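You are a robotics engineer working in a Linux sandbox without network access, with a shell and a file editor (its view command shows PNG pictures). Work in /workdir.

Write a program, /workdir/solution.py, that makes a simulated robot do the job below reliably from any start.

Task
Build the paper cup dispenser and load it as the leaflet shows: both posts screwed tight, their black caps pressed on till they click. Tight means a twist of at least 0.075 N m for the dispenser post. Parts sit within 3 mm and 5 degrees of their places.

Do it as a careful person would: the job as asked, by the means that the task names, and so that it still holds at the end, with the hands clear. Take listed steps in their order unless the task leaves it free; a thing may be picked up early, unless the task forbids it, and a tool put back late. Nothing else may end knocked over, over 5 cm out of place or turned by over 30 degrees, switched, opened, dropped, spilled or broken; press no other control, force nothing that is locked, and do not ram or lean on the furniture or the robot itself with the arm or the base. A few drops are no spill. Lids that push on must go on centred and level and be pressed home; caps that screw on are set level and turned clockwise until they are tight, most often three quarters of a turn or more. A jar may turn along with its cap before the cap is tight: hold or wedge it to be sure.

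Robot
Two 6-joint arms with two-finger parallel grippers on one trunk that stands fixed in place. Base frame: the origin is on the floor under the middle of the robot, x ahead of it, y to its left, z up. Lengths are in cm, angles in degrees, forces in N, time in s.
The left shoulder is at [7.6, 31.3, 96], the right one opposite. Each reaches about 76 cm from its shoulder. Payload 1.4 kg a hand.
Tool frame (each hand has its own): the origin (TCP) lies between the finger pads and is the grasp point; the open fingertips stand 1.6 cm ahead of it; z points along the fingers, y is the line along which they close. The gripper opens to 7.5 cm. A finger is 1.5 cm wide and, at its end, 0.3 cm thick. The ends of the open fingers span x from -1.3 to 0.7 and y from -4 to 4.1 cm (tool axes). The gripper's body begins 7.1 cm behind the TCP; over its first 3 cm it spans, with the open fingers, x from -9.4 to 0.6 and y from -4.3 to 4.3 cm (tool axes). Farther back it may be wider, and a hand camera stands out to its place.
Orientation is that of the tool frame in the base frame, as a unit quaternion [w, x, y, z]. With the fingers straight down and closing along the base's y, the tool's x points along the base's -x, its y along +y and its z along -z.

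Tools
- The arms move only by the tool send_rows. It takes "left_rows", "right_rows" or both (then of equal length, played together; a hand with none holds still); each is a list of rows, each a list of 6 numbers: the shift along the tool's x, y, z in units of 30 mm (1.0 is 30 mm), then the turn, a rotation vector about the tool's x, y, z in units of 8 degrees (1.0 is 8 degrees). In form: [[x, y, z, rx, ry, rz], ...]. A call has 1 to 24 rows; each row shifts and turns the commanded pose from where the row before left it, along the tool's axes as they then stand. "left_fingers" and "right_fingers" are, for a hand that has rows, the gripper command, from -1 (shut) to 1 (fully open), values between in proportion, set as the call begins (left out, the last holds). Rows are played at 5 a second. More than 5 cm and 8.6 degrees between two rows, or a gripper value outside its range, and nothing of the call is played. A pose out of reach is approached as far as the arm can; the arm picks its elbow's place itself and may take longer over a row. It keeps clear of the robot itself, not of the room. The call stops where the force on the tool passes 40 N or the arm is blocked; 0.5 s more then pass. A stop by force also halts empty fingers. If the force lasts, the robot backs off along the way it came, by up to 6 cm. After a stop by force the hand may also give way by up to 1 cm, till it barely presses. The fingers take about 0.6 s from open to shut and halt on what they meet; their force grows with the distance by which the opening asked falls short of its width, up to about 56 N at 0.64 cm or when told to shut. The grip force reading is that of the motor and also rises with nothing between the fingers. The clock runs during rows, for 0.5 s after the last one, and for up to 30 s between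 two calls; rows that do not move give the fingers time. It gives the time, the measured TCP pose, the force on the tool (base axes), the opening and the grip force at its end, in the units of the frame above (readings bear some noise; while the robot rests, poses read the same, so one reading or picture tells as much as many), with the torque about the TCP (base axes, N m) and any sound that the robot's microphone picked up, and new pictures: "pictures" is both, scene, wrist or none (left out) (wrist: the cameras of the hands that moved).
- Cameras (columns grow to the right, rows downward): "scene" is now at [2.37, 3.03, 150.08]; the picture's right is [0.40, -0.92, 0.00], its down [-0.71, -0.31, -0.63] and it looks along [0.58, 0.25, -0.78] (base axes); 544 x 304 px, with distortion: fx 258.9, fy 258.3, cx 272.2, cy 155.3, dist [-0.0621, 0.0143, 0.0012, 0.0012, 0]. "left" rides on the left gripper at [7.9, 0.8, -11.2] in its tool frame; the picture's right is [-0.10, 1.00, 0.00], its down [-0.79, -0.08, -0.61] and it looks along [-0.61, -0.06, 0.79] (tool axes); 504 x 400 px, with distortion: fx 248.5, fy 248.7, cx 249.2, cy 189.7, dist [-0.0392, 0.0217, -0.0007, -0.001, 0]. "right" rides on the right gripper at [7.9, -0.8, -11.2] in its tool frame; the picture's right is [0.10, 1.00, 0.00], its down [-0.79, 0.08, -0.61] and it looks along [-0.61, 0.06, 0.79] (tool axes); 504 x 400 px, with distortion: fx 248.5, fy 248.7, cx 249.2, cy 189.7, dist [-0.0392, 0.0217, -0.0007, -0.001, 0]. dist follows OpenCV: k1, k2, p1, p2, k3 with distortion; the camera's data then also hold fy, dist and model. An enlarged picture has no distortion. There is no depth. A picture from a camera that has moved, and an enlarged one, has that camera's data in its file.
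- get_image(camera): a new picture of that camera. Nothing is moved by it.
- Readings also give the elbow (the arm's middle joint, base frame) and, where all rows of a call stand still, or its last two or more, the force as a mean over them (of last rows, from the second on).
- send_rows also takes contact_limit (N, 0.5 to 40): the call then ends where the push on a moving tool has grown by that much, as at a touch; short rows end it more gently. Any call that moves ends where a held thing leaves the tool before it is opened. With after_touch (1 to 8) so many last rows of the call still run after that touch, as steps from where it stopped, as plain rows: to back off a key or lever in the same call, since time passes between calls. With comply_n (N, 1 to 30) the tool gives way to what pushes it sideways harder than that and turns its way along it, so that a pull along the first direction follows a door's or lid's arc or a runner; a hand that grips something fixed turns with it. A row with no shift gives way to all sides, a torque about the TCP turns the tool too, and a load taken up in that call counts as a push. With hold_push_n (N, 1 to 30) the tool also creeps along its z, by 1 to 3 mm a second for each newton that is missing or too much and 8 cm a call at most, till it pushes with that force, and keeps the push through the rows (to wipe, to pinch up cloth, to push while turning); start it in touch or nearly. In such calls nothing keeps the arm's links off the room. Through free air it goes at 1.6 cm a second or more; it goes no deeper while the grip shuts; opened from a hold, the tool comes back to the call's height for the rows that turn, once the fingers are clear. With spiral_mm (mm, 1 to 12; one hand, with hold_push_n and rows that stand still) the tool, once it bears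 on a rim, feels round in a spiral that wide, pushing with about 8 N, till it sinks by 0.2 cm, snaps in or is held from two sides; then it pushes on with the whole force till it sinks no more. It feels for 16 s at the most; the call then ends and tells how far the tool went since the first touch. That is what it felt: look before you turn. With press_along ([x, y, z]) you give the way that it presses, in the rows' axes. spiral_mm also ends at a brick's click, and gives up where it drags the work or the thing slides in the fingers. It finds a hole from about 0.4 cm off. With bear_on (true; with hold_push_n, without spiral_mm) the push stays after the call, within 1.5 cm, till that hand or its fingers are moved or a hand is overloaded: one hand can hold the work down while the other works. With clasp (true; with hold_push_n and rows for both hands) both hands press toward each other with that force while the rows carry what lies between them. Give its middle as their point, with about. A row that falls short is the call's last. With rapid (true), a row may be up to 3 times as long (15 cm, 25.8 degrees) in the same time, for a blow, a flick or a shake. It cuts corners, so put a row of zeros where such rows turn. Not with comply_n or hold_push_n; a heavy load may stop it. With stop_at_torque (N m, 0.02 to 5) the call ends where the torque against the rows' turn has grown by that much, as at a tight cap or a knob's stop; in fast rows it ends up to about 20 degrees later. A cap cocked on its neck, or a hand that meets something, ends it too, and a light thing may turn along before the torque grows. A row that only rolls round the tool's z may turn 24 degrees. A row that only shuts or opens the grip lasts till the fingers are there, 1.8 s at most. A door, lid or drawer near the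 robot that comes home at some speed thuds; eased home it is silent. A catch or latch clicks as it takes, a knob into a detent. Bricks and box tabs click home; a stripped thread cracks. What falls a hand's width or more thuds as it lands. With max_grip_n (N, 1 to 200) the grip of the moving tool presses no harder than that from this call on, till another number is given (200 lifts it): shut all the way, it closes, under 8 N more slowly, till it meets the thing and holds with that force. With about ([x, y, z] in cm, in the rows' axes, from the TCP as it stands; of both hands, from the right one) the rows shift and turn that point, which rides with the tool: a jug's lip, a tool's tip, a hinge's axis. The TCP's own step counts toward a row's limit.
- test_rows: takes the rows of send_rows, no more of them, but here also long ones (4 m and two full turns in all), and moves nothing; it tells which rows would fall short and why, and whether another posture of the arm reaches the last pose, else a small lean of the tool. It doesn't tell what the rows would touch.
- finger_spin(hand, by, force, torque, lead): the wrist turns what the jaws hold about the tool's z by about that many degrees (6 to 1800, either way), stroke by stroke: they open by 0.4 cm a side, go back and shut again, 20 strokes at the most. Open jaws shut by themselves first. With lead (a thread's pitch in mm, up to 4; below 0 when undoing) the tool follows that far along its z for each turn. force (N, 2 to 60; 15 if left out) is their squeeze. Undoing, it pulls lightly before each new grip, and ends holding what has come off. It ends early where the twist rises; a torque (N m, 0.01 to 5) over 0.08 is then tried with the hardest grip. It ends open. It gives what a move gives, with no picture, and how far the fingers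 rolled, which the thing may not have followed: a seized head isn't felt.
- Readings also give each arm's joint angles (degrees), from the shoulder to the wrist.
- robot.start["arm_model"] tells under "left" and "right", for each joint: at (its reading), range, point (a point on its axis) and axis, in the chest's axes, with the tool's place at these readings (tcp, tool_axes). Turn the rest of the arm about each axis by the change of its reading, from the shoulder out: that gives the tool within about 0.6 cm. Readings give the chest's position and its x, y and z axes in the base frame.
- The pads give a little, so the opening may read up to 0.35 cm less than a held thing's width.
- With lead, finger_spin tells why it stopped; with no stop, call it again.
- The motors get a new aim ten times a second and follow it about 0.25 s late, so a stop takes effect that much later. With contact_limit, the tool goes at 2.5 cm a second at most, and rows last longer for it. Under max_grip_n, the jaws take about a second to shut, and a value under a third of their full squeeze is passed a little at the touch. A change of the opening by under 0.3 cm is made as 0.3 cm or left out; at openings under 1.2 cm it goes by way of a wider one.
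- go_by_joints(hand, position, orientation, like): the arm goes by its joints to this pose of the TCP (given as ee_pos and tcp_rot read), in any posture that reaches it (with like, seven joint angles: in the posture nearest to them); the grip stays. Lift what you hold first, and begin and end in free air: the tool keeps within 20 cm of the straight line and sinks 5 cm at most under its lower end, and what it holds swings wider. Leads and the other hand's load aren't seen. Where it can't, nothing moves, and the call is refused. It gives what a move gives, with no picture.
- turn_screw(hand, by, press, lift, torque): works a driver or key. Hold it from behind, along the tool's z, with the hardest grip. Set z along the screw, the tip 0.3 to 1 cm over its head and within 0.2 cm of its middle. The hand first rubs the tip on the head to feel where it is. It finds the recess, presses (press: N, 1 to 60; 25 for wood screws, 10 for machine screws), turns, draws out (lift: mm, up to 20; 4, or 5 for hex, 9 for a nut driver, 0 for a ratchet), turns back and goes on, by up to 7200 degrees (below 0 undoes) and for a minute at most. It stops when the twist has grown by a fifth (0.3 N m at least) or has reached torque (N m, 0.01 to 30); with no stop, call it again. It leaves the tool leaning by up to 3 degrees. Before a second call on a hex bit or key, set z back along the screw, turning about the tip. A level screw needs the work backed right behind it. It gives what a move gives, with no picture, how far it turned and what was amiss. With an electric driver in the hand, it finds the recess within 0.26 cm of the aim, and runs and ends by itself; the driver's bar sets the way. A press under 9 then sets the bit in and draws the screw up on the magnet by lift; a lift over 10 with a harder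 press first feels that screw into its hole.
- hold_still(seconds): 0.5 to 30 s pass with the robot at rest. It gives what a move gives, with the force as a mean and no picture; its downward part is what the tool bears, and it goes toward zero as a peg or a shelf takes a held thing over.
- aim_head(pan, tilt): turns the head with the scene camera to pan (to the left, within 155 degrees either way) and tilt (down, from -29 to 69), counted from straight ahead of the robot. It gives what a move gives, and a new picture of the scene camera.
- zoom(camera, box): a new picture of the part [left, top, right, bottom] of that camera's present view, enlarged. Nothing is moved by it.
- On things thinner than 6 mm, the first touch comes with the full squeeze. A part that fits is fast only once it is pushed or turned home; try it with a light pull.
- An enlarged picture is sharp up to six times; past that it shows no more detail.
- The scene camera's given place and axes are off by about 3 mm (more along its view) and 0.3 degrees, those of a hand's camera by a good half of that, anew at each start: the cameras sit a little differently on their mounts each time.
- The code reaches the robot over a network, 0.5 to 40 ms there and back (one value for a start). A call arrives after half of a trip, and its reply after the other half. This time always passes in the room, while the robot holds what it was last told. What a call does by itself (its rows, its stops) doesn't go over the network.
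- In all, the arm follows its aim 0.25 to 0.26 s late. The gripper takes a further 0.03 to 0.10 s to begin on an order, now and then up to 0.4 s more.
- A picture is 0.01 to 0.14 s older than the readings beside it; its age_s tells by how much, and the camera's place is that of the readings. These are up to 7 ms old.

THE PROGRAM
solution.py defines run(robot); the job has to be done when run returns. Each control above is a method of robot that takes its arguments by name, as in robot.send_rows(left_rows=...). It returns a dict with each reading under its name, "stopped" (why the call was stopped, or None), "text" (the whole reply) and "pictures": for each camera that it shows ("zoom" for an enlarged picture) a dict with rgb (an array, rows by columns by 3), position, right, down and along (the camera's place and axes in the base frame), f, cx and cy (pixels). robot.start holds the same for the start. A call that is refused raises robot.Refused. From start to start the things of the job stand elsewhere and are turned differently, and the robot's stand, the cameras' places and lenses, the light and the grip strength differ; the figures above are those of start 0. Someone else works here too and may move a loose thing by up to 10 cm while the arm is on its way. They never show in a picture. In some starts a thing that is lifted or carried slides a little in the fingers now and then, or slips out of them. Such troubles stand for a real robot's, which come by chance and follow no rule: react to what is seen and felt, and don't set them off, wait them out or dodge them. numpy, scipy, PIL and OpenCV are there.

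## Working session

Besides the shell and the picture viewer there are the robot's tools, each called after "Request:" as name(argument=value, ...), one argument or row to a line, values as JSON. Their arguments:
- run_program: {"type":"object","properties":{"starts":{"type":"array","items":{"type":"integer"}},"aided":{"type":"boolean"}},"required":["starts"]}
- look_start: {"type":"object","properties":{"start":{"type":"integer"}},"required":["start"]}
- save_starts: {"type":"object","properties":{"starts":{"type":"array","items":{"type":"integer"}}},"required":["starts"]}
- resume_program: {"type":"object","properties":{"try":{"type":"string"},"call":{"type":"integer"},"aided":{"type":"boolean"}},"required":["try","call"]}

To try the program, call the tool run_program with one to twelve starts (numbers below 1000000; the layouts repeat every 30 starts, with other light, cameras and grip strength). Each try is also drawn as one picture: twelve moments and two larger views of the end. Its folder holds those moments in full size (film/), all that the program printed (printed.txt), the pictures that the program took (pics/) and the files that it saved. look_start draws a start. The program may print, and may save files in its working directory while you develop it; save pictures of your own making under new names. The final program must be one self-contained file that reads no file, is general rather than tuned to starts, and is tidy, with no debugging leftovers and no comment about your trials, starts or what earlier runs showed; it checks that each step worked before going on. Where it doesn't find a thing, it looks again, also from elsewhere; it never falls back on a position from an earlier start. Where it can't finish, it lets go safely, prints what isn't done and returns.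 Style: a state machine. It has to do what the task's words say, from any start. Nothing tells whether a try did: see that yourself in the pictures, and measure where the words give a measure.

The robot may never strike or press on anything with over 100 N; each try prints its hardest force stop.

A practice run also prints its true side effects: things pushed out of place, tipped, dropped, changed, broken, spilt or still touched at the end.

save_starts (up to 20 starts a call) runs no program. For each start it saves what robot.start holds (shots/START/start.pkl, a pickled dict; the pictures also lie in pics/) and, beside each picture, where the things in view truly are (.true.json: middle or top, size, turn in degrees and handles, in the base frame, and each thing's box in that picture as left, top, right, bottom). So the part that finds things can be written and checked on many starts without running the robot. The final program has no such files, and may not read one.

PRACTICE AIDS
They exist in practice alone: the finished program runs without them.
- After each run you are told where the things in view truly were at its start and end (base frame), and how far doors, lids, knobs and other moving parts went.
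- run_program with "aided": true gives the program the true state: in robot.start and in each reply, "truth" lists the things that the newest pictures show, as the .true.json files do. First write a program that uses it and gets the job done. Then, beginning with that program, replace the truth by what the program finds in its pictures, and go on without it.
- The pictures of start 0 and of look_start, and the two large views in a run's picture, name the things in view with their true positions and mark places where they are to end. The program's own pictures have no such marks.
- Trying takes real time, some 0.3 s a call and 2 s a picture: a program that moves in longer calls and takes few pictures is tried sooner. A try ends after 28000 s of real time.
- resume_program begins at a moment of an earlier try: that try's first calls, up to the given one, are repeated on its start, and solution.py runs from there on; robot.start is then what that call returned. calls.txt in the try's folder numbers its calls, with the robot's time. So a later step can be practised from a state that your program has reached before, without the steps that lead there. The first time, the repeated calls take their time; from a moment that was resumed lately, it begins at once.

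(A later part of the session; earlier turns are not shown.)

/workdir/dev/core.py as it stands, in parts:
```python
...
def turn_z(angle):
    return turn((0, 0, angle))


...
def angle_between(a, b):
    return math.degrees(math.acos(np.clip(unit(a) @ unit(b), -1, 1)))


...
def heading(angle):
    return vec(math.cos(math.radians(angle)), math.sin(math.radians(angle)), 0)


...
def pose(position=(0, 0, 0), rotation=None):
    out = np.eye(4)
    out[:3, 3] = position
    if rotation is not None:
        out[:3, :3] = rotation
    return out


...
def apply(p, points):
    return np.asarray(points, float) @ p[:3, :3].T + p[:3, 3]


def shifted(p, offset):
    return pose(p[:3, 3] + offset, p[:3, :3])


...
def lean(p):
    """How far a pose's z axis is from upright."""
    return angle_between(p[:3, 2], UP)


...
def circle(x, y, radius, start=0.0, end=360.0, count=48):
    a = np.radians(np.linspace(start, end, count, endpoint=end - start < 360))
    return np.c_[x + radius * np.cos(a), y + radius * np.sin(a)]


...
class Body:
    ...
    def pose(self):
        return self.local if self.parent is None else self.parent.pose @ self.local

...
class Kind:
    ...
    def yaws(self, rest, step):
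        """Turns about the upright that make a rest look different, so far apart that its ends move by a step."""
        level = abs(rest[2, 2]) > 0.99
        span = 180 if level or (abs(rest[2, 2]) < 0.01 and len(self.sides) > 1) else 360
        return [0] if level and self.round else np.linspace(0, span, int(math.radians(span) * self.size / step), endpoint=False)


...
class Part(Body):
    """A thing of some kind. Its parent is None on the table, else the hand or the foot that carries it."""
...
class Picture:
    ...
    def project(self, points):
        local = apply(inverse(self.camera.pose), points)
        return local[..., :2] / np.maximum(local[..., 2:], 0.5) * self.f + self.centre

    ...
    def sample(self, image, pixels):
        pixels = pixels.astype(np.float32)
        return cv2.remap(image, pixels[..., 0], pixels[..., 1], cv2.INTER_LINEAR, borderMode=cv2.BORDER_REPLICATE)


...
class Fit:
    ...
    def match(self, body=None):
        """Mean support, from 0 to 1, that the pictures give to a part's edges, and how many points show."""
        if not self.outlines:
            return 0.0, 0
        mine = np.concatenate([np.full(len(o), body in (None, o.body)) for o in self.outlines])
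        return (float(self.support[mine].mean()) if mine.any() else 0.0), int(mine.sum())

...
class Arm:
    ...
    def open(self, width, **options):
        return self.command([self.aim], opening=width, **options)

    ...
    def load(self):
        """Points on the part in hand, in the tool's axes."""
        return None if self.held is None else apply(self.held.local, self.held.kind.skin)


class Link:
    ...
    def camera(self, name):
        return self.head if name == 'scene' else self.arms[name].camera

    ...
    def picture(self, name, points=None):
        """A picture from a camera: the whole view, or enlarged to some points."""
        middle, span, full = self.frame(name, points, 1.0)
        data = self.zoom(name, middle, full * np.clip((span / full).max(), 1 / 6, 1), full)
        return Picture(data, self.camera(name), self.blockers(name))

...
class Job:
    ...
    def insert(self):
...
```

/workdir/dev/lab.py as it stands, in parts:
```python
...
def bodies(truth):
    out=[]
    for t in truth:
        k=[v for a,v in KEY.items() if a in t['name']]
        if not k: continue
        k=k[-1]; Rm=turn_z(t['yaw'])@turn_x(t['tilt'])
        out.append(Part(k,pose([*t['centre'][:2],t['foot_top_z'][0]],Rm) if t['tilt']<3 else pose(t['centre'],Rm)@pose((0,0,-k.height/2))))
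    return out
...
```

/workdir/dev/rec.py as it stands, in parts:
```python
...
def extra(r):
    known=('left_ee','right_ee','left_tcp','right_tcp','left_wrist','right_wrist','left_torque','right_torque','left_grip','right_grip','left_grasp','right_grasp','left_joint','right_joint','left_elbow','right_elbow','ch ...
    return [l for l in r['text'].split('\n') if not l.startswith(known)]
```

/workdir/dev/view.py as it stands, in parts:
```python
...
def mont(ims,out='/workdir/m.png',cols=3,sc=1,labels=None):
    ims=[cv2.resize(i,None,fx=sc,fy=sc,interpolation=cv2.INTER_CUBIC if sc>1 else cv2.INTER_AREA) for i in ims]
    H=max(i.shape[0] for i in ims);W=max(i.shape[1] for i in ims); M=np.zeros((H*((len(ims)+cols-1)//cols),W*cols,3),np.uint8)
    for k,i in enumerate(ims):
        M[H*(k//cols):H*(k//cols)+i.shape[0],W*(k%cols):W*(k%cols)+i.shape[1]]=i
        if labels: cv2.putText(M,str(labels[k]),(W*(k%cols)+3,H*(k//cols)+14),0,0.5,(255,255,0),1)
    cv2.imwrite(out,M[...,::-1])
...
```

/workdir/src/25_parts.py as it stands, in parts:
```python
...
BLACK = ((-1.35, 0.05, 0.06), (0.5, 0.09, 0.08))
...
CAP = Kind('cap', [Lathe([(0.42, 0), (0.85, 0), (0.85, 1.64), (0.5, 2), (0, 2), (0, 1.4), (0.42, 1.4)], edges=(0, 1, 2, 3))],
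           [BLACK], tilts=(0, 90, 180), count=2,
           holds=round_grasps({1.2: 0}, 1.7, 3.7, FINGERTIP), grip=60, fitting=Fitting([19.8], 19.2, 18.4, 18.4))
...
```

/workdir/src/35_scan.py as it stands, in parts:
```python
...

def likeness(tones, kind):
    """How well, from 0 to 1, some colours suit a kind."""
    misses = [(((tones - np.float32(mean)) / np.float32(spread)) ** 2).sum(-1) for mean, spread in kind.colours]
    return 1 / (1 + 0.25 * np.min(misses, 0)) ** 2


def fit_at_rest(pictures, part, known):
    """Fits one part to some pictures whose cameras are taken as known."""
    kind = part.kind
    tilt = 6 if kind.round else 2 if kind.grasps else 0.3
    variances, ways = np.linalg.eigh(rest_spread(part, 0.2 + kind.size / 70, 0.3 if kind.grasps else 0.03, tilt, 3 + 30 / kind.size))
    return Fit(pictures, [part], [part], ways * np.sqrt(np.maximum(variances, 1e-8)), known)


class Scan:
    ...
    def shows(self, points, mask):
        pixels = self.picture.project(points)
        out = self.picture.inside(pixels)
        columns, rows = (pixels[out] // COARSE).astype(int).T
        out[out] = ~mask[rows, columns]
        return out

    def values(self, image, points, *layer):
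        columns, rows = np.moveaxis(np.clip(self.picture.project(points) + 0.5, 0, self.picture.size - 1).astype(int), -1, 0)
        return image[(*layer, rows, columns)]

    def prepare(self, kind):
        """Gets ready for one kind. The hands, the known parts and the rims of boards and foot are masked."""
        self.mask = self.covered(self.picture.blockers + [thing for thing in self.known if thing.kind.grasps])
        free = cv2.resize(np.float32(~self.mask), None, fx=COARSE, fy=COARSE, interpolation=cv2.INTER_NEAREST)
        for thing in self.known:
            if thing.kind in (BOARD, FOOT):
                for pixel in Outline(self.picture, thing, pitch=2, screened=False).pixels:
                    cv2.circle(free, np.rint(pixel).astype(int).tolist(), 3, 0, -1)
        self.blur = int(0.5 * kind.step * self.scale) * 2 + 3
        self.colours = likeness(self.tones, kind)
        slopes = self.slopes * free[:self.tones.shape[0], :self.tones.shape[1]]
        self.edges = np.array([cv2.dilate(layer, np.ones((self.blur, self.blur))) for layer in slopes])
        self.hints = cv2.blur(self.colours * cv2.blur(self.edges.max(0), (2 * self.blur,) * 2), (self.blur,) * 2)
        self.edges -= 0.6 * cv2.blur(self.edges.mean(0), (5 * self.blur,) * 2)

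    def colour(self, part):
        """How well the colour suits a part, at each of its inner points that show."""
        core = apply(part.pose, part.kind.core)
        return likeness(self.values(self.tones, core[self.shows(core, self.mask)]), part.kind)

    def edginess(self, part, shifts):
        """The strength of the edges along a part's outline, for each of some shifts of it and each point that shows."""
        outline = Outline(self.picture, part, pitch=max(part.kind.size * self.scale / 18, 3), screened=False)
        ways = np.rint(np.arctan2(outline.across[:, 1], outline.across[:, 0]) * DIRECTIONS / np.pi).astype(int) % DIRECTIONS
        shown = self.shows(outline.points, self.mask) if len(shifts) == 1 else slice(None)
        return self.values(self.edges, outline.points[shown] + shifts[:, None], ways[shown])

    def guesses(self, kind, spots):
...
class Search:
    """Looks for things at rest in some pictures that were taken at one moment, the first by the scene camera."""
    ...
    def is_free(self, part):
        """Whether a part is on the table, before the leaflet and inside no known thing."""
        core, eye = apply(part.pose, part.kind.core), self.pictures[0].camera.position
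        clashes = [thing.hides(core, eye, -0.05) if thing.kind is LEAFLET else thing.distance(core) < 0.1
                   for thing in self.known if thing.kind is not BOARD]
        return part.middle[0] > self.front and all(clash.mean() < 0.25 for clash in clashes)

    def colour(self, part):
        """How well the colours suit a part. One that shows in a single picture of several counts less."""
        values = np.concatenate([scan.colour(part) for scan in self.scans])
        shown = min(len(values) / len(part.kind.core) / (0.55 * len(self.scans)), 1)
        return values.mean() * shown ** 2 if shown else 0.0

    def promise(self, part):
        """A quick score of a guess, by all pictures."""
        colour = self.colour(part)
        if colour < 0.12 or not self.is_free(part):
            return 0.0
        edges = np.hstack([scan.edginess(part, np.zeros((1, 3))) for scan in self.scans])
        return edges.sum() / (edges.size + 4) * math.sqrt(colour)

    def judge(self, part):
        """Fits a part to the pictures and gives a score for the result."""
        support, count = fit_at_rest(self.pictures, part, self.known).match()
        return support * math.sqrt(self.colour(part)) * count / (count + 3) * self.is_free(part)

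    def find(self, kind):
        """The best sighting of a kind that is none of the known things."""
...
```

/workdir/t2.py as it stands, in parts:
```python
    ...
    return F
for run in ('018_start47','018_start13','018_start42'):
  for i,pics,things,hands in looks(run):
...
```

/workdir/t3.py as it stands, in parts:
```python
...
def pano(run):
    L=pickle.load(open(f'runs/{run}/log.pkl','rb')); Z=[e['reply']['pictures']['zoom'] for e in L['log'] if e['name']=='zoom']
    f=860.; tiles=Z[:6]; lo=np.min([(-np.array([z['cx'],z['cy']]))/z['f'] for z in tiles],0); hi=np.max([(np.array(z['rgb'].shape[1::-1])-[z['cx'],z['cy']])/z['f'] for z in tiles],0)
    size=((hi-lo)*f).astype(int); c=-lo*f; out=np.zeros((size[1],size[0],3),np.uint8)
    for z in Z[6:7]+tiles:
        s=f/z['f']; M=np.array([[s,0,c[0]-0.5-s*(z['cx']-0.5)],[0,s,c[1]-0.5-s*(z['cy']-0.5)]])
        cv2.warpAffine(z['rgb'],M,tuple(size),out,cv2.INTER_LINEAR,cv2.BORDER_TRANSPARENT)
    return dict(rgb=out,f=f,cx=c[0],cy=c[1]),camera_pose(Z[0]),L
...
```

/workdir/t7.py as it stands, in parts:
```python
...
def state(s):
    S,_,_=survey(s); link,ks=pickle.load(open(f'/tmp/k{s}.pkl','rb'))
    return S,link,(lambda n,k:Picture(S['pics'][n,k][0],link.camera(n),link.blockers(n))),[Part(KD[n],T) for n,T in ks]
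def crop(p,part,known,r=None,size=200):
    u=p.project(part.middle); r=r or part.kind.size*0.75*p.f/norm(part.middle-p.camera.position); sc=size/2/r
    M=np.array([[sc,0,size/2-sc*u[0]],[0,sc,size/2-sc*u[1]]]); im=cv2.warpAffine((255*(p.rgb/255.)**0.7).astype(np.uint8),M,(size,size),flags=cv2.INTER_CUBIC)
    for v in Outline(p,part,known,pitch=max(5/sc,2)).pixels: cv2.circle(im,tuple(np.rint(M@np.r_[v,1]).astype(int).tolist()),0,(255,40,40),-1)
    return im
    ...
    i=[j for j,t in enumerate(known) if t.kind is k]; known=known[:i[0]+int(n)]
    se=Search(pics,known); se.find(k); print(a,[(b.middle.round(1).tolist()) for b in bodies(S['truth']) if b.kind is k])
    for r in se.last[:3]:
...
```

```bash
cd /workdir && python - <<'E'
s=open('/workdir/src/35_scan.py').read()
s=s.replace('''        free = cv2.resize(np.float32(~self.mask), None''','''        self.free = cv2.resize(np.float32(~self.mask), None''').replace("cv2.circle(free,","cv2.circle(self.free,").replace("self.slopes * free[:","self.slopes * self.free[:")
s=s.replace('''        support, count = fit_at_rest(self.pictures, part, self.known).match()
        return support * math.sqrt(self.colour(part)) * count / (count + 3) * self.is_free(part)
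''','''        fit, scans = fit_at_rest(self.pictures, part, self.known), dict(zip(self.pictures, self.scans))
        free = np.concatenate([[]] + [scans[o.picture].values(scans[o.picture].free, o.points) for o in fit.outlines])
        support = fit.support @ free / (len(free) + 3) if len(free) else 0
        return support * math.sqrt(self.colour(part)) * self.is_free(part) * (1 - lean(part.pose) / 1500)
''')
open('/workdir/src/35_scan.py','w').write(s)
E
export OMP_NUM_THREADS=1 OPENBLAS_NUM_THREADS=1; python -c "import sys; sys.path.insert(0,'dev'); import lab"; (python t6.py 62 63 64 65 66 68 > /tmp/a.txt 2>&1 & python t6.py 69 70 71 78 84 89 > /tmp/b.txt 2>&1; wait); cat /tmp/a.txt /tmp/b.txt
```

```text
62 90s lea 0.67|**boa 0.68 d49.8|boa 0.65|front 30.0|foo 0.63|blu 0.54(0.00)|lid 0.49(0.30)|whi 0.59(0.00)|cup 0.42(0.22)|col 0.54(0.28)|cap 0.39|cap 0.32 /0.23|tub 0.25(0.18)|pos 0.44|pos 0.38 /0.24
63 95s lea 0.54|boa 0.63|boa 0.61|front 25.5|foo 0.66|blu 0.54(0.24)|lid 0.50(0.31)|whi 0.60(0.00)|cup 0.44(0.25)|col 0.52(0.27)|cap 0.40|cap 0.31 /0.23|tub 0.28(0.20)|pos 0.45|pos 0.38 /0.23
64 91s lea 0.62|boa 0.62|boa 0.52|front 24.7|foo 0.59|blu 0.54(0.00)|lid 0.51(0.32)|whi 0.61(0.09)|cup 0.47(0.18)|col 0.57(0.26)|cap 0.44|cap 0.32 /0.20|tub 0.27(0.15)|pos 0.44|pos 0.40 /0.19
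65 93s lea 0.65|boa 0.69|boa 0.62|front 21.0|foo 0.56|blu 0.59(0.00)|lid 0.54(0.22)|whi 0.64(0.00)|cup 0.34(0.27)|col 0.57(0.26)|cap 0.42|cap 0.42 /0.22|tub 0.35(0.16)|pos 0.48|pos 0.47 /0.24
66 87s lea 0.68|boa 0.72|boa 0.61|front 21.8|foo 0.59|blu 0.57(0.00)|lid 0.52(0.33)|whi 0.62(0.00)|cup 0.45(0.24)|col 0.52(0.23)|cap 0.37|**cap 0.26 d49.2 a91 /0.21|tub 0.32(0.13)|pos 0.45|pos 0.45 /0.21
68 79s lea 0.63|boa 0.60|boa 0.57|front 29.9|foo 0.56|blu 0.55(0.15)|lid 0.48(0.30)|whi 0.58(0.25)|cup 0.41(0.22)|col 0.52(0.28)|cap 0.33|cap 0.34 /0.16|tub 0.25(0.15)|pos 0.41|pos 0.35 /0.18
69 89s lea 0.64|boa 0.71|boa 0.60|front 25.0|foo 0.60|blu 0.54(0.00)|lid 0.51(0.23)|whi 0.62(0.00)|cup 0.45(0.28)|col 0.56(0.24)|cap 0.39|cap 0.36 /0.24|tub 0.31(0.18)|pos 0.47|pos 0.44 /0.20
70 95s lea 0.67|boa 0.62|boa 0.60|front 21.6|foo 0.53|blu 0.53(0.00)|lid 0.52(0.22)|whi 0.59(0.00)|cup 0.41(0.26)|col 0.54(0.26)|cap 0.45|cap 0.36 /0.22|tub 0.34(0.18)|pos 0.44|pos 0.43 /0.22
71 89s lea 0.69|boa 0.57|boa 0.54|front 25.0|foo 0.60|blu 0.55(0.15)|lid 0.54(0.21)|whi 0.62(0.11)|cup 0.49(0.29)|col 0.55(0.28)|cap 0.37|cap 0.29 /0.27|tub 0.31(0.16)|pos 0.49|pos 0.43 /0.26
78 96s lea 0.53|boa 0.67|boa 0.57|front 25.1|foo 0.62|blu 0.57(0.00)|lid 0.48(0.19)|whi 0.54(0.00)|cup 0.40(0.21)|col 0.54(0.26)|cap 0.37|cap 0.27 /0.24|tub 0.30(0.20)|pos 0.43|pos 0.31 /0.21
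84 88s lea 0.58|boa 0.59|boa 0.58|front 25.4|foo 0.66|blu 0.51(0.27)|lid 0.50(0.31)|whi 0.63(0.10)|cup 0.32(0.19)|col 0.51(0.23)|cap 0.40|cap 0.38 /0.21|tub 0.28(0.11)|pos 0.50|pos 0.42 /0.23
89 85s lea 0.65|boa 0.65|boa 0.51|front 25.2|foo 0.65|blu 0.56(0.00)|lid 0.49(0.29)|whi 0.60(0.00)|cup 0.35(0.21)|col 0.47(0.24)|cap 0.31|cap 0.34 /0.24|tub 0.27(0.10)|pos 0.41|pos 0.39 /0.18
```

```bash
cd /workdir && export OMP_NUM_THREADS=1; sed -i 's/se=Search(pics,known); se.find(k)/se=Search(pics,known); se.front=se.scans[0].front_edge(min(t.corners()[:,0].min() for t in known[:4])-1); se.find(k)/' t7.py; python t7.py 66:cap:1 71:cap:1 78:cap:1 89:cap:2 69:cap:2
```

```text
66:cap:1 [[29.4, 34.5, 73.8], [28.6, -13.3, 74.0]]
  0.26 col 0.43 [ 40.04 -61.97  73.93] lean 90
  0.20 col 0.53 [ 37.64 -50.24  73.49] lean 92
  0.20 col 0.54 [ 37.39 -49.12  73.86] lean 89
71:cap:1 [[35.1, 36.2, 74.8], [34.5, -0.8, 73.8]]
  0.29 col 0.51 [34.93 36.72 75.05] lean 2
  0.29 col 0.51 [34.93 36.73 75.06] lean 1
  0.26 col 0.50 [72.13 -5.86 73.72] lean 93
78:cap:1 [[33.4, 26.2, 73.8], [40.1, -18.3, 74.8]]
  0.24 col 0.71 [33.97 26.22 73.77] lean 90
  0.24 col 0.71 [33.97 26.21 73.77] lean 90
  0.24 col 0.70 [33.82 26.05 73.65] lean 96
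89:cap:2 [[36.5, 41.1, 74.8], [33.1, -0.1, 73.8]]
  0.23 col 0.70 [25.77 27.68 73.71] lean 77
  0.21 col 0.54 [ 71.25 -10.74  73.78] lean 92
  0.20 col 0.49 [ 71.45 -10.87  73.71] lean 90
69:cap:2 [[32.9, 33.0, 73.8], [36.0, 0.2, 74.0]]
  0.25 col 0.57 [ 39.56 -50.15  73.49] lean 92
  0.25 col 0.57 [ 39.6  -50.2   73.44] lean 92
  0.21 col 0.57 [ 39.33 -49.05  73.77] lean 89
```

View /workdir/m.png

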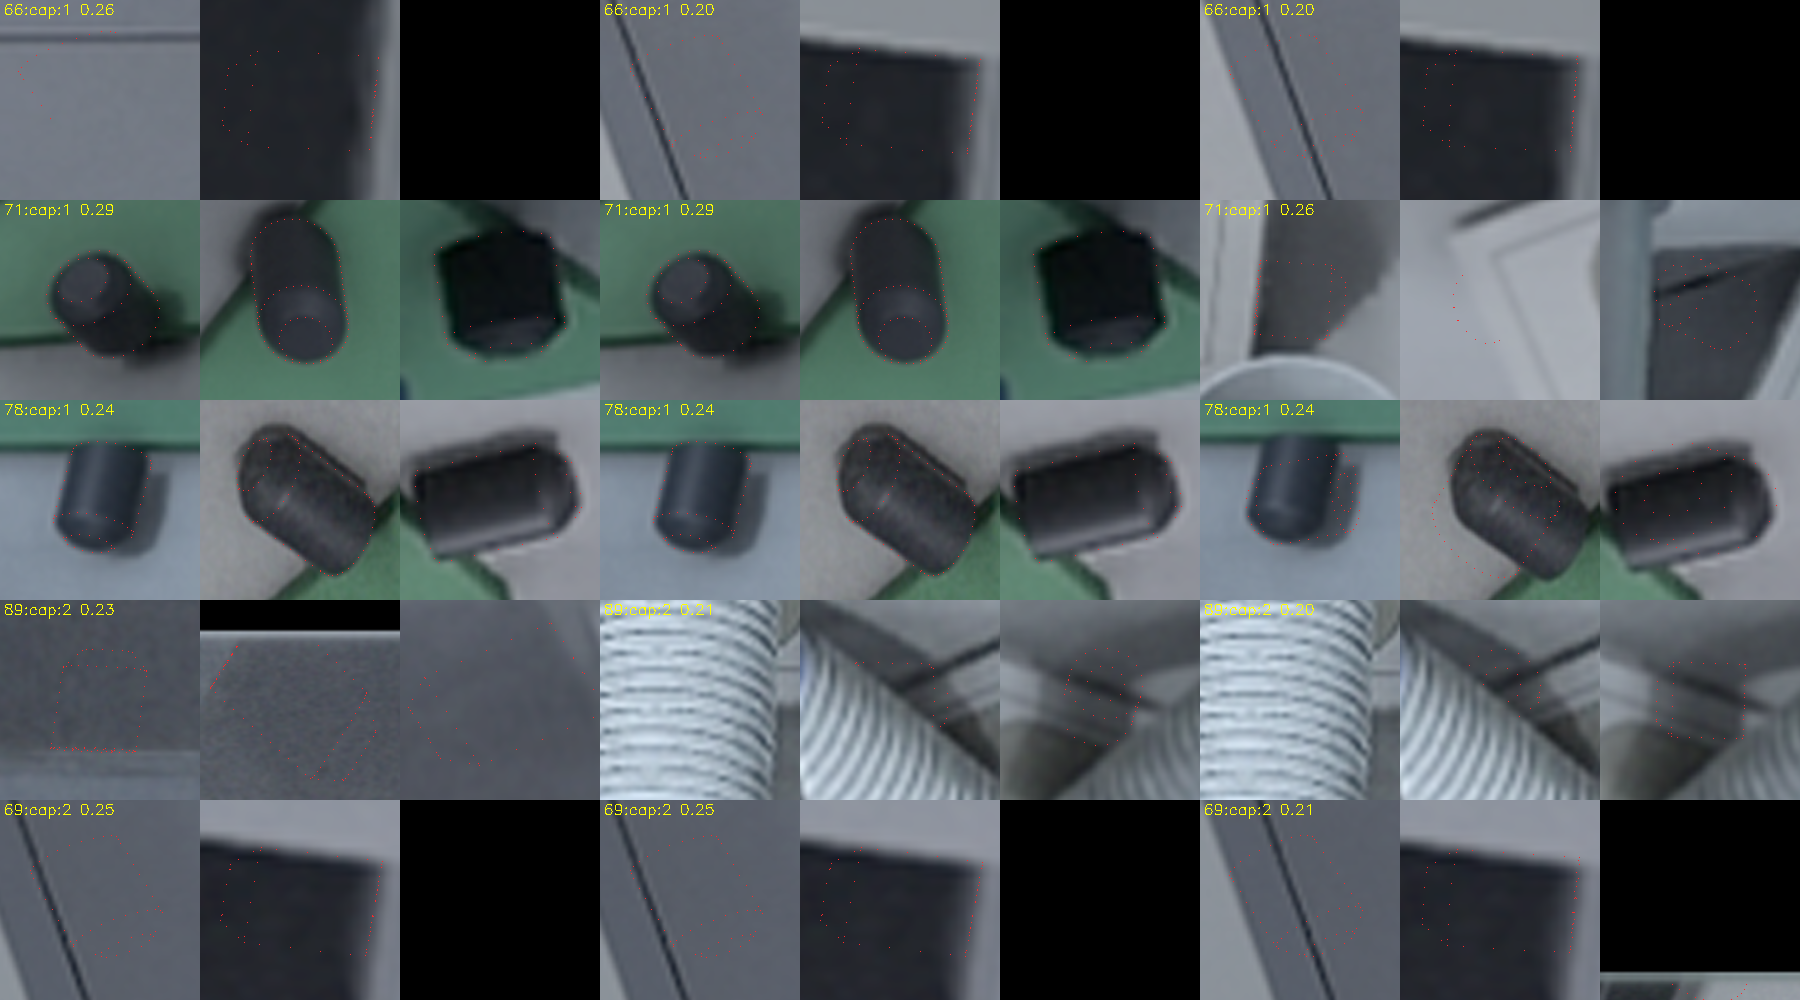

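```bash
cd /workdir && python - <<'E'
s=open('/workdir/src/35_scan.py').read()
a=s.index("    def colour(self, part):\n        \"\"\"How well the colour suits a part, at"); b=s.index("    def edginess")
s=s[:a]+'''    def colour(self, part):
        """How much better the colour suits a part inside it than just around it, and the share of it that shows."""
        core = apply(part.pose, part.kind.core)
        shown = self.shows(core, self.mask)
        if not shown.any():
            return 0, 0
        corners, ways = self.picture.project(apply(part.pose, part.shape[0].corners)), circle(0, 0, 1, count=20)
        around = corners[(corners @ ways.T).argmax(0)] + ways * 0.6 * self.picture.f / norm(part.middle - self.picture.camera.position)
        inside = self.values(self.colours, core[shown]).mean()
        return max(inside - 0.8 * inside ** 0.5 * self.picture.sample(self.colours, around[None]).mean(), 0.02), shown.mean()

'''+s[b:]
a=s.index("        values = np.concatenate([scan.colour"); b=s.index("    def promise")
s=s[:a]+'''        values, shares = np.transpose([scan.colour(part) for scan in self.scans])
        shown = min(shares.sum() / (0.5 * len(shares)), 1)
        return np.prod(values ** (shares / shares.sum())) * shown if shown else 0.0

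'''+s[b:]
s=s.replace("colour < 0.12 or","colour < 0.08 or")
open('/workdir/src/35_scan.py','w').write(s)
E
export OMP_NUM_THREADS=1 OPENBLAS_NUM_THREADS=1; python -c "import sys; sys.path.insert(0,'dev'); import lab"; (python t6.py 62 66 69 65 > /tmp/a.txt 2>&1 & python t6.py 71 78 84 89 > /tmp/b.txt 2>&1; wait); cat /tmp/a.txt /tmp/b.txt
```

```text
62 113s lea 0.57|**boa 0.68 d49.8|boa 0.64|front 30.0|foo 0.58|blu 0.52(0.00)|lid 0.48(0.29)|whi 0.58(0.00)|cup 0.38(0.20)|col 0.53(0.28)|cap 0.36|cap 0.30 /0.17|tub 0.24(0.17)|pos 0.30|pos 0.26 /0.18
66 110s lea 0.58|boa 0.71|boa 0.61|front 21.8|foo 0.55|blu 0.55(0.00)|lid 0.51(0.32)|whi 0.61(0.00)|cup 0.40(0.21)|col 0.51(0.22)|cap 0.34|**cap 0.20 d49.2 a90 /0.13|tub 0.30(0.13)|pos 0.31|pos 0.30 /0.14
69 104s lea 0.55|boa 0.71|boa 0.60|front 25.0|foo 0.56|blu 0.52(0.00)|lid 0.50(0.22)|whi 0.60(0.00)|cup 0.39(0.23)|col 0.55(0.24)|cap 0.37|cap 0.31 /0.18|tub 0.29(0.17)|pos 0.32|pos 0.29 /0.17
65 144s lea 0.55|boa 0.69|boa 0.62|front 21.0|foo 0.52|blu 0.57(0.00)|lid 0.52(0.20)|whi 0.62(0.00)|cup 0.30(0.24)|col 0.57(0.25)|cap 0.40|cap 0.39 /0.16|tub 0.33(0.14)|pos 0.29|pos 0.29 /0.15
71 109s lea 0.63|boa 0.56|boa 0.54|front 25.0|foo 0.55|blu 0.52(0.16)|lid 0.53(0.19)|whi 0.60(0.09)|cup 0.46(0.26)|col 0.54(0.27)|cap 0.35|cap 0.26 /0.18|tub 0.30(0.16)|pos 0.33|pos 0.27 /0.19
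78 124s lea 0.49|boa 0.67|boa 0.57|front 25.1|foo 0.58|blu 0.55(0.00)|lid 0.47(0.19)|whi 0.52(0.14)|cup 0.34(0.18)|col 0.53(0.26)|cap 0.36|cap 0.26 /0.17|tub 0.28(0.18)|pos 0.28|pos 0.20 /0.13
84 122s lea 0.49|boa 0.59|boa 0.58|front 25.4|foo 0.61|blu 0.50(0.20)|lid 0.49(0.30)|whi 0.62(0.06)|cup 0.29(0.23)|col 0.50(0.22)|cap 0.39|cap 0.36 /0.16|tub 0.27(0.10)|pos 0.33|pos 0.28 /0.14
89 130s lea 0.55|boa 0.64|boa 0.51|front 25.2|foo 0.59|blu 0.54(0.00)|lid 0.48(0.28)|whi 0.59(0.00)|cup 0.33(0.18)|col 0.45(0.23)|cap 0.32|**cap 0.28 a75 /0.16|tub 0.25(0.09)|pos 0.27|pos 0.26 /0.14
```

```bash
cd /workdir && python - <<'E'
s=open('/workdir/src/35_scan.py').read()
s=s.replace("def likeness(tones, kind):\n    \"\"\"How well, from 0 to 1, some colours suit a kind.\"\"\"","def likeness(tones, colours):\n    \"\"\"How well, from 0 to 1, some tones suit one of some colours.\"\"\"").replace("for mean, spread in kind.colours]","for mean, spread in colours]")
s=s.replace("self.colours = likeness(self.tones, kind)","self.colours = likeness(self.tones, kind.colours)")
s=s.replace("""        return max(inside - 0.8 * inside ** 0.5 * self.picture.sample(self.colours, around[None]).mean(), 0.02), shown.mean()""","""        outside = likeness(self.picture.sample(self.tones, around[None]), part.kind.colours[:1]).mean()
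        return max(inside - 0.8 * inside ** 0.5 * outside, 0.02), shown.mean()""")
open('/workdir/src/35_scan.py','w').write(s)
E
cat > t9.py <<'E'
from t7 import *
S,link,P,known=state(66); pics=[P(c,'pano') for c in('scene','left','right')]
print([(t.name,t.middle) for t in known if t.kind is CAP]); known=[t for t in known if t.kind is not CAP]
se=Search(pics,known,21.8); se.find(CAP); ims=[]
for b in bodies(S['truth']):
    if b.kind is CAP:
        print(b.middle,[sc.colour(b) for sc in se.scans],se.judge(b),b.middle,[sc.colour(b) for sc in se.scans],se.is_free(b),se.promise(b)); ims+=[crop(p,b,known,r=40) for p in pics]
for r in se.last[:10]: print(r.score,r.part and r.part.middle)
mont(ims,cols=6)
E
OMP_NUM_THREADS=1 python t9.py
```

```text
[('cap', array([ 28.86, -13.34,  74.15])), ('cap', array([ 39.9 , -61.18,  73.9 ]))]
[29.4 34.5 73.8] [(np.float32(0.14057137), np.float64(1.0)), (np.float32(0.2794127), np.float64(0.5625)), (0.02, np.float64(1.0))] 0.09758009142643549 [29.55 34.62 73.8 ] [(np.float32(0.12985615), np.float64(1.0)), (np.float32(0.22690395), np.float64(0.5625)), (0.02, np.float64(1.0))] True 0.0
[ 28.6 -13.3  74. ] [(np.float32(0.68160605), np.float64(1.0)), (np.float32(0.6169054), np.float64(1.0)), (np.float32(0.44468713), np.float64(1.0))] 0.32679659079867307 [ 28.86 -13.34  74.16] [(np.float32(0.72457737), np.float64(1.0)), (np.float32(0.63253397), np.float64(1.0)), (np.float32(0.44984755), np.float64(1.0))] True 0.35982
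0.34997906152137515 [ 28.86 -13.34  74.15]
0.2682538230171771 [ 28.85 -13.38  73.84]
0.25907126999089114 [ 28.77 -13.56  73.71]
0.2456689589869816 [ 28.78 -13.53  73.93]
0.2348590859387071 [ 29.01 -13.45  73.67]
0.20285704865948676 [ 28.86 -13.34  74.2 ]
0.17962364684462184 [ 29.07 -13.47  73.69]
0.14187483235268433 [ 28.81 -13.68  73.88]
0 None
```

View /workdir/m.png

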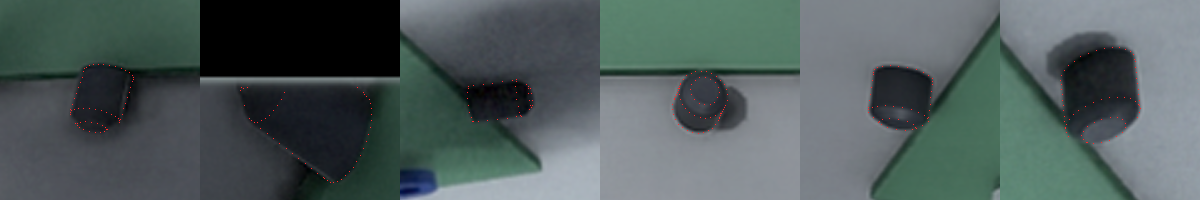

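```bash
cd /workdir && python - <<'E'
s=open('/workdir/src/35_scan.py').read()
s=s.replace("""        inside = self.values(self.colours, core[shown]).mean()
        outside = likeness(self.picture.sample(self.tones, around[None]), part.kind.colours[:1]).mean()
        return max(inside - 0.8 * inside ** 0.5 * outside, 0.02), shown.mean()""","""        inside = self.values(self.tones, core[shown])
        blends = likeness(self.picture.sample(self.tones, around[None]), [(np.median(inside, 0), (0.2, 0.04, 0.04))]).mean()
        return likeness(inside, part.kind.colours).mean() * max(1 - 1.3 * blends, 0.03), shown.mean()""")
s=s.replace("How much better the colour suits a part inside it than just around it, and the share of it that shows.","How well a part's colour suits it and stands out from what is around it, and the share of it that shows.")
open('/workdir/src/35_scan.py','w').write(s)
s=open('/workdir/src/25_parts.py').read()
s=s.replace("STEEL =","SHADED_BLACK = ((-2.3, 0.05, 0.04), (0.5, 0.12, 0.12))\nSTEEL =").replace("[BLACK], tilts","[BLACK, SHADED_BLACK], tilts")
open('/workdir/src/25_parts.py','w').write(s)
E
export OMP_NUM_THREADS=1 OPENBLAS_NUM_THREADS=1; python -c "import sys; sys.path.insert(0,'dev'); import lab"; (python t6.py 62 66 69 65 68 > /tmp/a.txt 2>&1 & python t6.py 71 78 84 89 63 > /tmp/b.txt 2>&1; wait); cat /tmp/a.txt /tmp/b.txt
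```

```text
62 79s lea 0.60|**boa 0.68 d49.8|boa 0.64|front 30.0|foo 0.45|blu 0.53(0.00)|lid 0.49(0.30)|whi 0.57(0.00)|cup 0.36(0.18)|col 0.54(0.28)|cap 0.40|cap 0.31 /0.13|tub 0.24(0.17)|pos 0.44|pos 0.37 /0.12
66 83s lea 0.56|boa 0.72|boa 0.61|front 21.8|foo 0.41|blu 0.56(0.00)|lid 0.52(0.33)|whi 0.60(0.00)|cup 0.33(0.15)|col 0.51(0.22)|cap 0.39|cap 0.29 /0.10|tub 0.31(0.12)|pos 0.44|pos 0.41 /0.14
69 79s lea 0.57|boa 0.71|boa 0.60|front 25.0|foo 0.45|blu 0.53(0.00)|lid 0.51(0.23)|whi 0.60(0.00)|cup 0.35(0.19)|col 0.55(0.24)|cap 0.40|cap 0.40 /0.09|tub 0.29(0.17)|pos 0.46|pos 0.41 /0.19
65 100s lea 0.46|boa 0.69|boa 0.62|front 21.0|foo 0.32|blu 0.58(0.00)|lid 0.53(0.21)|whi 0.61(0.00)|cup 0.23(0.18)|col 0.57(0.26)|cap 0.43|cap 0.42 /0.11|tub 0.32(0.13)|pos 0.45|pos 0.45 /0.13
68 66s lea 0.46|boa 0.60|boa 0.57|front 29.9|foo 0.32|blu 0.55(0.00)|lid 0.48(0.30)|whi 0.55(0.20)|cup 0.37(0.17)|col 0.52(0.28)|cap 0.33|cap 0.34 /0.10|tub 0.20(0.11)|pos 0.39|pos 0.34 /0.13
71 85s lea 0.64|boa 0.57|boa 0.54|front 25.0|foo 0.43|blu 0.53(0.14)|lid 0.54(0.21)|whi 0.60(0.07)|cup 0.43(0.23)|col 0.55(0.28)|cap 0.38|cap 0.31 /0.13|tub 0.29(0.14)|pos 0.48|pos 0.40 /0.15
78 99s lea 0.49|boa 0.67|boa 0.57|front 25.1|foo 0.50|blu 0.56(0.00)|lid 0.48(0.19)|whi 0.50(0.00)|cup 0.28(0.14)|col 0.54(0.27)|cap 0.38|cap 0.27 /0.16|tub 0.28(0.18)|pos 0.41|pos 0.30 /0.19
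84 94s lea 0.43|boa 0.59|boa 0.58|front 25.4|foo 0.48|blu 0.51(0.23)|lid 0.50(0.31)|whi 0.61(0.07)|cup 0.25(0.17)|col 0.51(0.22)|cap 0.41|cap 0.38 /0.14|tub 0.28(0.10)|pos 0.49|pos 0.39 /0.16
89 82s lea 0.52|boa 0.65|boa 0.51|front 25.2|foo 0.44|blu 0.55(0.00)|lid 0.49(0.29)|whi 0.59(0.00)|cup 0.32(0.18)|col 0.46(0.23)|cap 0.32|cap 0.34 /0.19|tub 0.26(0.10)|pos 0.39|pos 0.38 /0.14
63 66s lea 0.48|boa 0.63|boa 0.61|front 25.5|foo 0.48|blu 0.53(0.22)|lid 0.50(0.31)|whi 0.57(0.00)|cup 0.40(0.20)|col 0.51(0.27)|cap 0.41|cap 0.33 /0.11|tub 0.27(0.18)|pos 0.45|pos 0.35 /0.18
```

```bash
cd /workdir && python - <<'E'
s=open('/workdir/src/35_scan.py').read()
s=s.replace("[(np.median(inside, 0), (0.2, 0.04, 0.04))]).mean()","[(np.median(inside, 0), spread)]).mean()")
s=s.replace("        inside = self.values(self.tones, core[shown])\n","        inside, spread = self.values(self.tones, core[shown]), np.multiply(part.kind.colours[0][1], 0.4)\n")
open('/workdir/src/35_scan.py','w').write(s)
E
cat > t9.py <<'E'
from t7 import *
def variants(part):
    k=part.kind; out=[part.pose,part.pose@k.flip]
    if k is CAP:
        for rest in k.rests:
            for yaw in k.yaws(rest,1.2):
                T=pose(rotation=turn_z(yaw))@rest; out.append(shifted(T,part.middle-apply(T,(0,0,k.height/2))))
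    return [Part(k,T) for T in out]
ims=[];lab=[]
for s in map(int,sys.argv[1:]):
    S,link,P,known=state(s)
    for i,b in enumerate(bodies(S['truth'])):
        if ('scene',i) not in S['pics']: continue
        part=min([t for t in known if t.kind is b.kind],key=lambda t:norm(t.middle-b.middle)); others=[t for t in known if t is not part]
        pics=[P(c,i) for c in('scene','left','right')]; res=[]
        for mode in('joint','apart'):
            R=[]
            for v in variants(part):
                if mode=='joint': sc=fit_at_rest(pics,v,others).match()[0]
                else:
                    m=np.array([fit_at_rest([p],Part(v.kind,v.pose),others).match() for p in pics]); sc=m[:,0]@m[:,1]/m[:,1].sum()
                R.append((sc,v))
            R.sort(key=lambda r:-r[0]); nxt=[r for r in R if angle_between(r[1].pose[:3,2],R[0][1].pose[:3,2])>50][0]
            res.append('%s %.2f/%.2f err %3.0f'%(mode,R[0][0],nxt[0],angle_between(R[0][1].pose[:3,2],b.pose[:3,2])))
        print(s,b.name,'lean %.0f'%lean(b.pose),'survey err %.0f'%angle_between(part.pose[:3,2],b.pose[:3,2]),*res,flush=True)
E
export OMP_NUM_THREADS=1 OPENBLAS_NUM_THREADS=1; python -c "import sys; sys.path.insert(0,'dev'); import lab"; (python t9.py 62 66 69 65 68 70 > /tmp/a.txt 2>&1 & python t9.py 71 78 84 89 63 64 > /tmp/b.txt 2>&1; wait); cat /tmp/a.txt /tmp/b.txt | grep -v collar;  cat /tmp/a.txt /tmp/b.txt | grep collar | head -4
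```

```text
62 cap lean 87 survey err 175 joint 0.63/0.47 err 174 apart 0.66/0.53 err 175
62 cap lean 0 survey err 3 joint 0.61/0.48 err   2 apart 0.65/0.52 err   0
66 cap lean 87 survey err 1 joint 0.53/0.33 err   6 apart 0.54/0.39 err   4
66 cap lean 0 survey err 2 joint 0.67/0.51 err   0 apart 0.71/0.56 err   2
69 cap lean 90 survey err 178 joint 0.59/0.37 err 180 apart 0.61/0.46 err 167
69 cap lean 0 survey err 1 joint 0.67/0.46 err   1 apart 0.72/0.57 err   1
65 cups lean 90 survey err 1 joint 0.59/0.33 err   1 apart 0.65/0.36 err   1
65 cap lean 0 survey err 1 joint 0.65/0.53 err   0 apart 0.66/0.57 err   1
65 cap lean 0 survey err 3 joint 0.69/0.55 err   1 apart 0.70/0.59 err   0
68 tube lean 90 survey err 1 joint 0.39/0.39 err   1 apart 0.42/0.42 err 179
68 cap lean 87 survey err 175 joint 0.58/0.41 err 174 apart 0.62/0.46 err 175
68 cap lean 87 survey err 1 joint 0.55/0.39 err   2 apart 0.57/0.42 err   5
70 cap lean 0 survey err 1 joint 0.62/0.54 err   0 apart 0.68/0.59 err   1
70 cap lean 87 survey err 2 joint 0.61/0.48 err   1 apart 0.65/0.53 err   2
71 tube lean 90 survey err 179 joint 0.45/0.45 err   0 apart 0.53/0.53 err   1
71 cap lean 0 survey err 1 joint 0.60/0.50 err   1 apart 0.61/0.54 err   1
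71 cap lean 87 survey err 176 joint 0.60/0.53 err 174 apart 0.67/0.58 err 162
78 tube lean 76 survey err 19 joint 0.46/0.46 err 160 apart 0.50/0.50 err  19
78 cap lean 90 survey err 177 joint 0.55/0.39 err 179 apart 0.57/0.46 err 156
78 cap lean 0 survey err 3 joint 0.63/0.52 err   1 apart 0.67/0.56 err   0
84 cups lean 90 survey err 179 joint 0.61/0.34 err 179 apart 0.65/0.38 err 179
84 cap lean 0 survey err 1 joint 0.65/0.49 err   0 apart 0.68/0.56 err   1
84 cap lean 0 survey err 3 joint 0.61/0.46 err   1 apart 0.69/0.56 err   0
89 cups lean 70 survey err 122 joint 0.63/0.42 err 122 apart 0.65/0.47 err 122
89 cap lean 0 survey err 2 joint 0.61/0.47 err   1 apart 0.64/0.54 err   2
89 cap lean 90 survey err 91 joint 0.55/0.35 err   1 apart 0.56/0.43 err   2
63 tube lean 10 survey err 21 joint 0.38/0.38 err 160 apart 0.41/0.41 err  21
63 cap lean 0 survey err 2 joint 0.63/0.51 err   1 apart 0.68/0.57 err   0
63 cap lean 87 survey err 175 joint 0.59/0.48 err 174 apart 0.64/0.52 err 163
64 tube lean 90 survey err 1 joint 0.40/0.40 err   0 apart 0.43/0.43 err 179
64 cap lean 0 survey err 2 joint 0.62/0.49 err   1 apart 0.67/0.54 err   0
64 cap lean 0 survey err 2 joint 0.66/0.49 err   1 apart 0.70/0.56 err   0
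62 collar lean 0 survey err 1 joint 0.71/0.32 err   0 apart 0.75/0.39 err   1
66 collar lean 0 survey err 0 joint 0.75/0.33 err   0 apart 0.80/0.44 err   0
69 collar lean 0 survey err 0 joint 0.73/0.33 err   0 apart 0.77/0.37 err   0
65 collar lean 0 survey err 1 joint 0.78/0.35 err   0 apart 0.82/0.41 err   1
```

```bash
cd /workdir && cat > t9.py <<'E'
from t7 import *
seen=set()
for run in ('018_start13','018_start42','018_start47','018_start50','020_start47'):
    L=pickle.load(open(f'runs/{run}/log.pkl','rb'))['log']
    for e in L:
        r=e['reply']
        if 'text' not in r: continue
        for l in extra(r):
            k=''.join(c for c in l if not c.isdigit())[:70]
            if k not in seen: seen.add(k); print(run,e['name'],repr(l[:150]),'| stopped:',r.get('stopped'),[x for x in r if 'hear' in x or 'sound' in x])
for s in (62,68,89):
    S,link,P,known=state(s)
    for i,b in enumerate(bodies(S['truth'])):
        if ('scene',i) not in S['pics']: continue
        part=min([t for t in known if t.kind is b.kind],key=lambda t:norm(t.middle-b.middle)); others=[t for t in known if t is not part]
        pics=[P(c,i) for c in('scene','left','right')]; d=min(part.kind.size*0.8,4)
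        print(s,b.name,'%.2f'%fit_at_rest(pics,Part(part.kind,part.pose),others).match()[0],['%.2f'%fit_at_rest(pics,Part(part.kind,shifted(part.pose,d*heading(a))),others).match()[0] for a in (0,90,180,270)])
E
OMP_NUM_THREADS=1 python t9.py
```

```text
018_start13 get_image 'taken' | stopped: None []
018_start13 zoom '0.94 times; it has an f, cx and cy of its own' | stopped: None []
018_start13 send_rows 'stopped in row 13 (left hand): the torque grew by the amount asked; the commanded pose is now the measured one' | stopped: stopped in row 13 (left hand): the torque grew by the amount asked; the commanded pose is now the measured one []
018_start13 send_rows 'stopped in row 13 (right hand): the torque grew by the amount asked; the commanded pose is now the measured one' | stopped: stopped in row 13 (right hand): the torque grew by the amount asked; the commanded pose is now the measured one []
018_start13 send_rows 'stops so far: 1' | stopped: stopped in row 2 (right hand): the arm was blocked; the commanded pose is now the measured one []
018_start13 send_rows 'stopped in row 2 (right hand): the arm was blocked; the commanded pose is now the measured one' | stopped: stopped in row 2 (right hand): the arm was blocked; the commanded pose is now the measured one []
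018_start42 send_rows 'stopped in row 3 (right hand): the held thing left the tool; the commanded pose is now the measured one' | stopped: stopped in row 3 (right hand): the held thing left the tool; the commanded pose is now the measured one []
020_start47 send_rows 'heard: snap' | stopped: None ['heard']
62 collar 0.71 ['0.09', '0.08', '0.10', '0.12']
62 cap 0.63 ['0.14', '0.20', '0.13', '0.13']
62 cap 0.61 ['0.11', '0.15', '0.18', '0.13']
68 collar 0.69 ['0.06', '0.11', '0.11', '0.10']
68 tube 0.39 ['0.10', '0.08', '0.13', '0.09']
68 cap 0.58 ['0.17', '0.17', '0.04', '0.15']
68 cap 0.55 ['0.17', '0.13', '0.04', '0.19']
89 collar 0.70 ['0.05', '0.11', '0.08', '0.09']
89 cups 0.63 ['0.27', '0.14', '0.26', '0.15']
89 cap 0.61 ['0.12', '0.37', '0.11', '0.10']
89 cap 0.32 ['0.12', '0.20', '0.10', '0.29']
```

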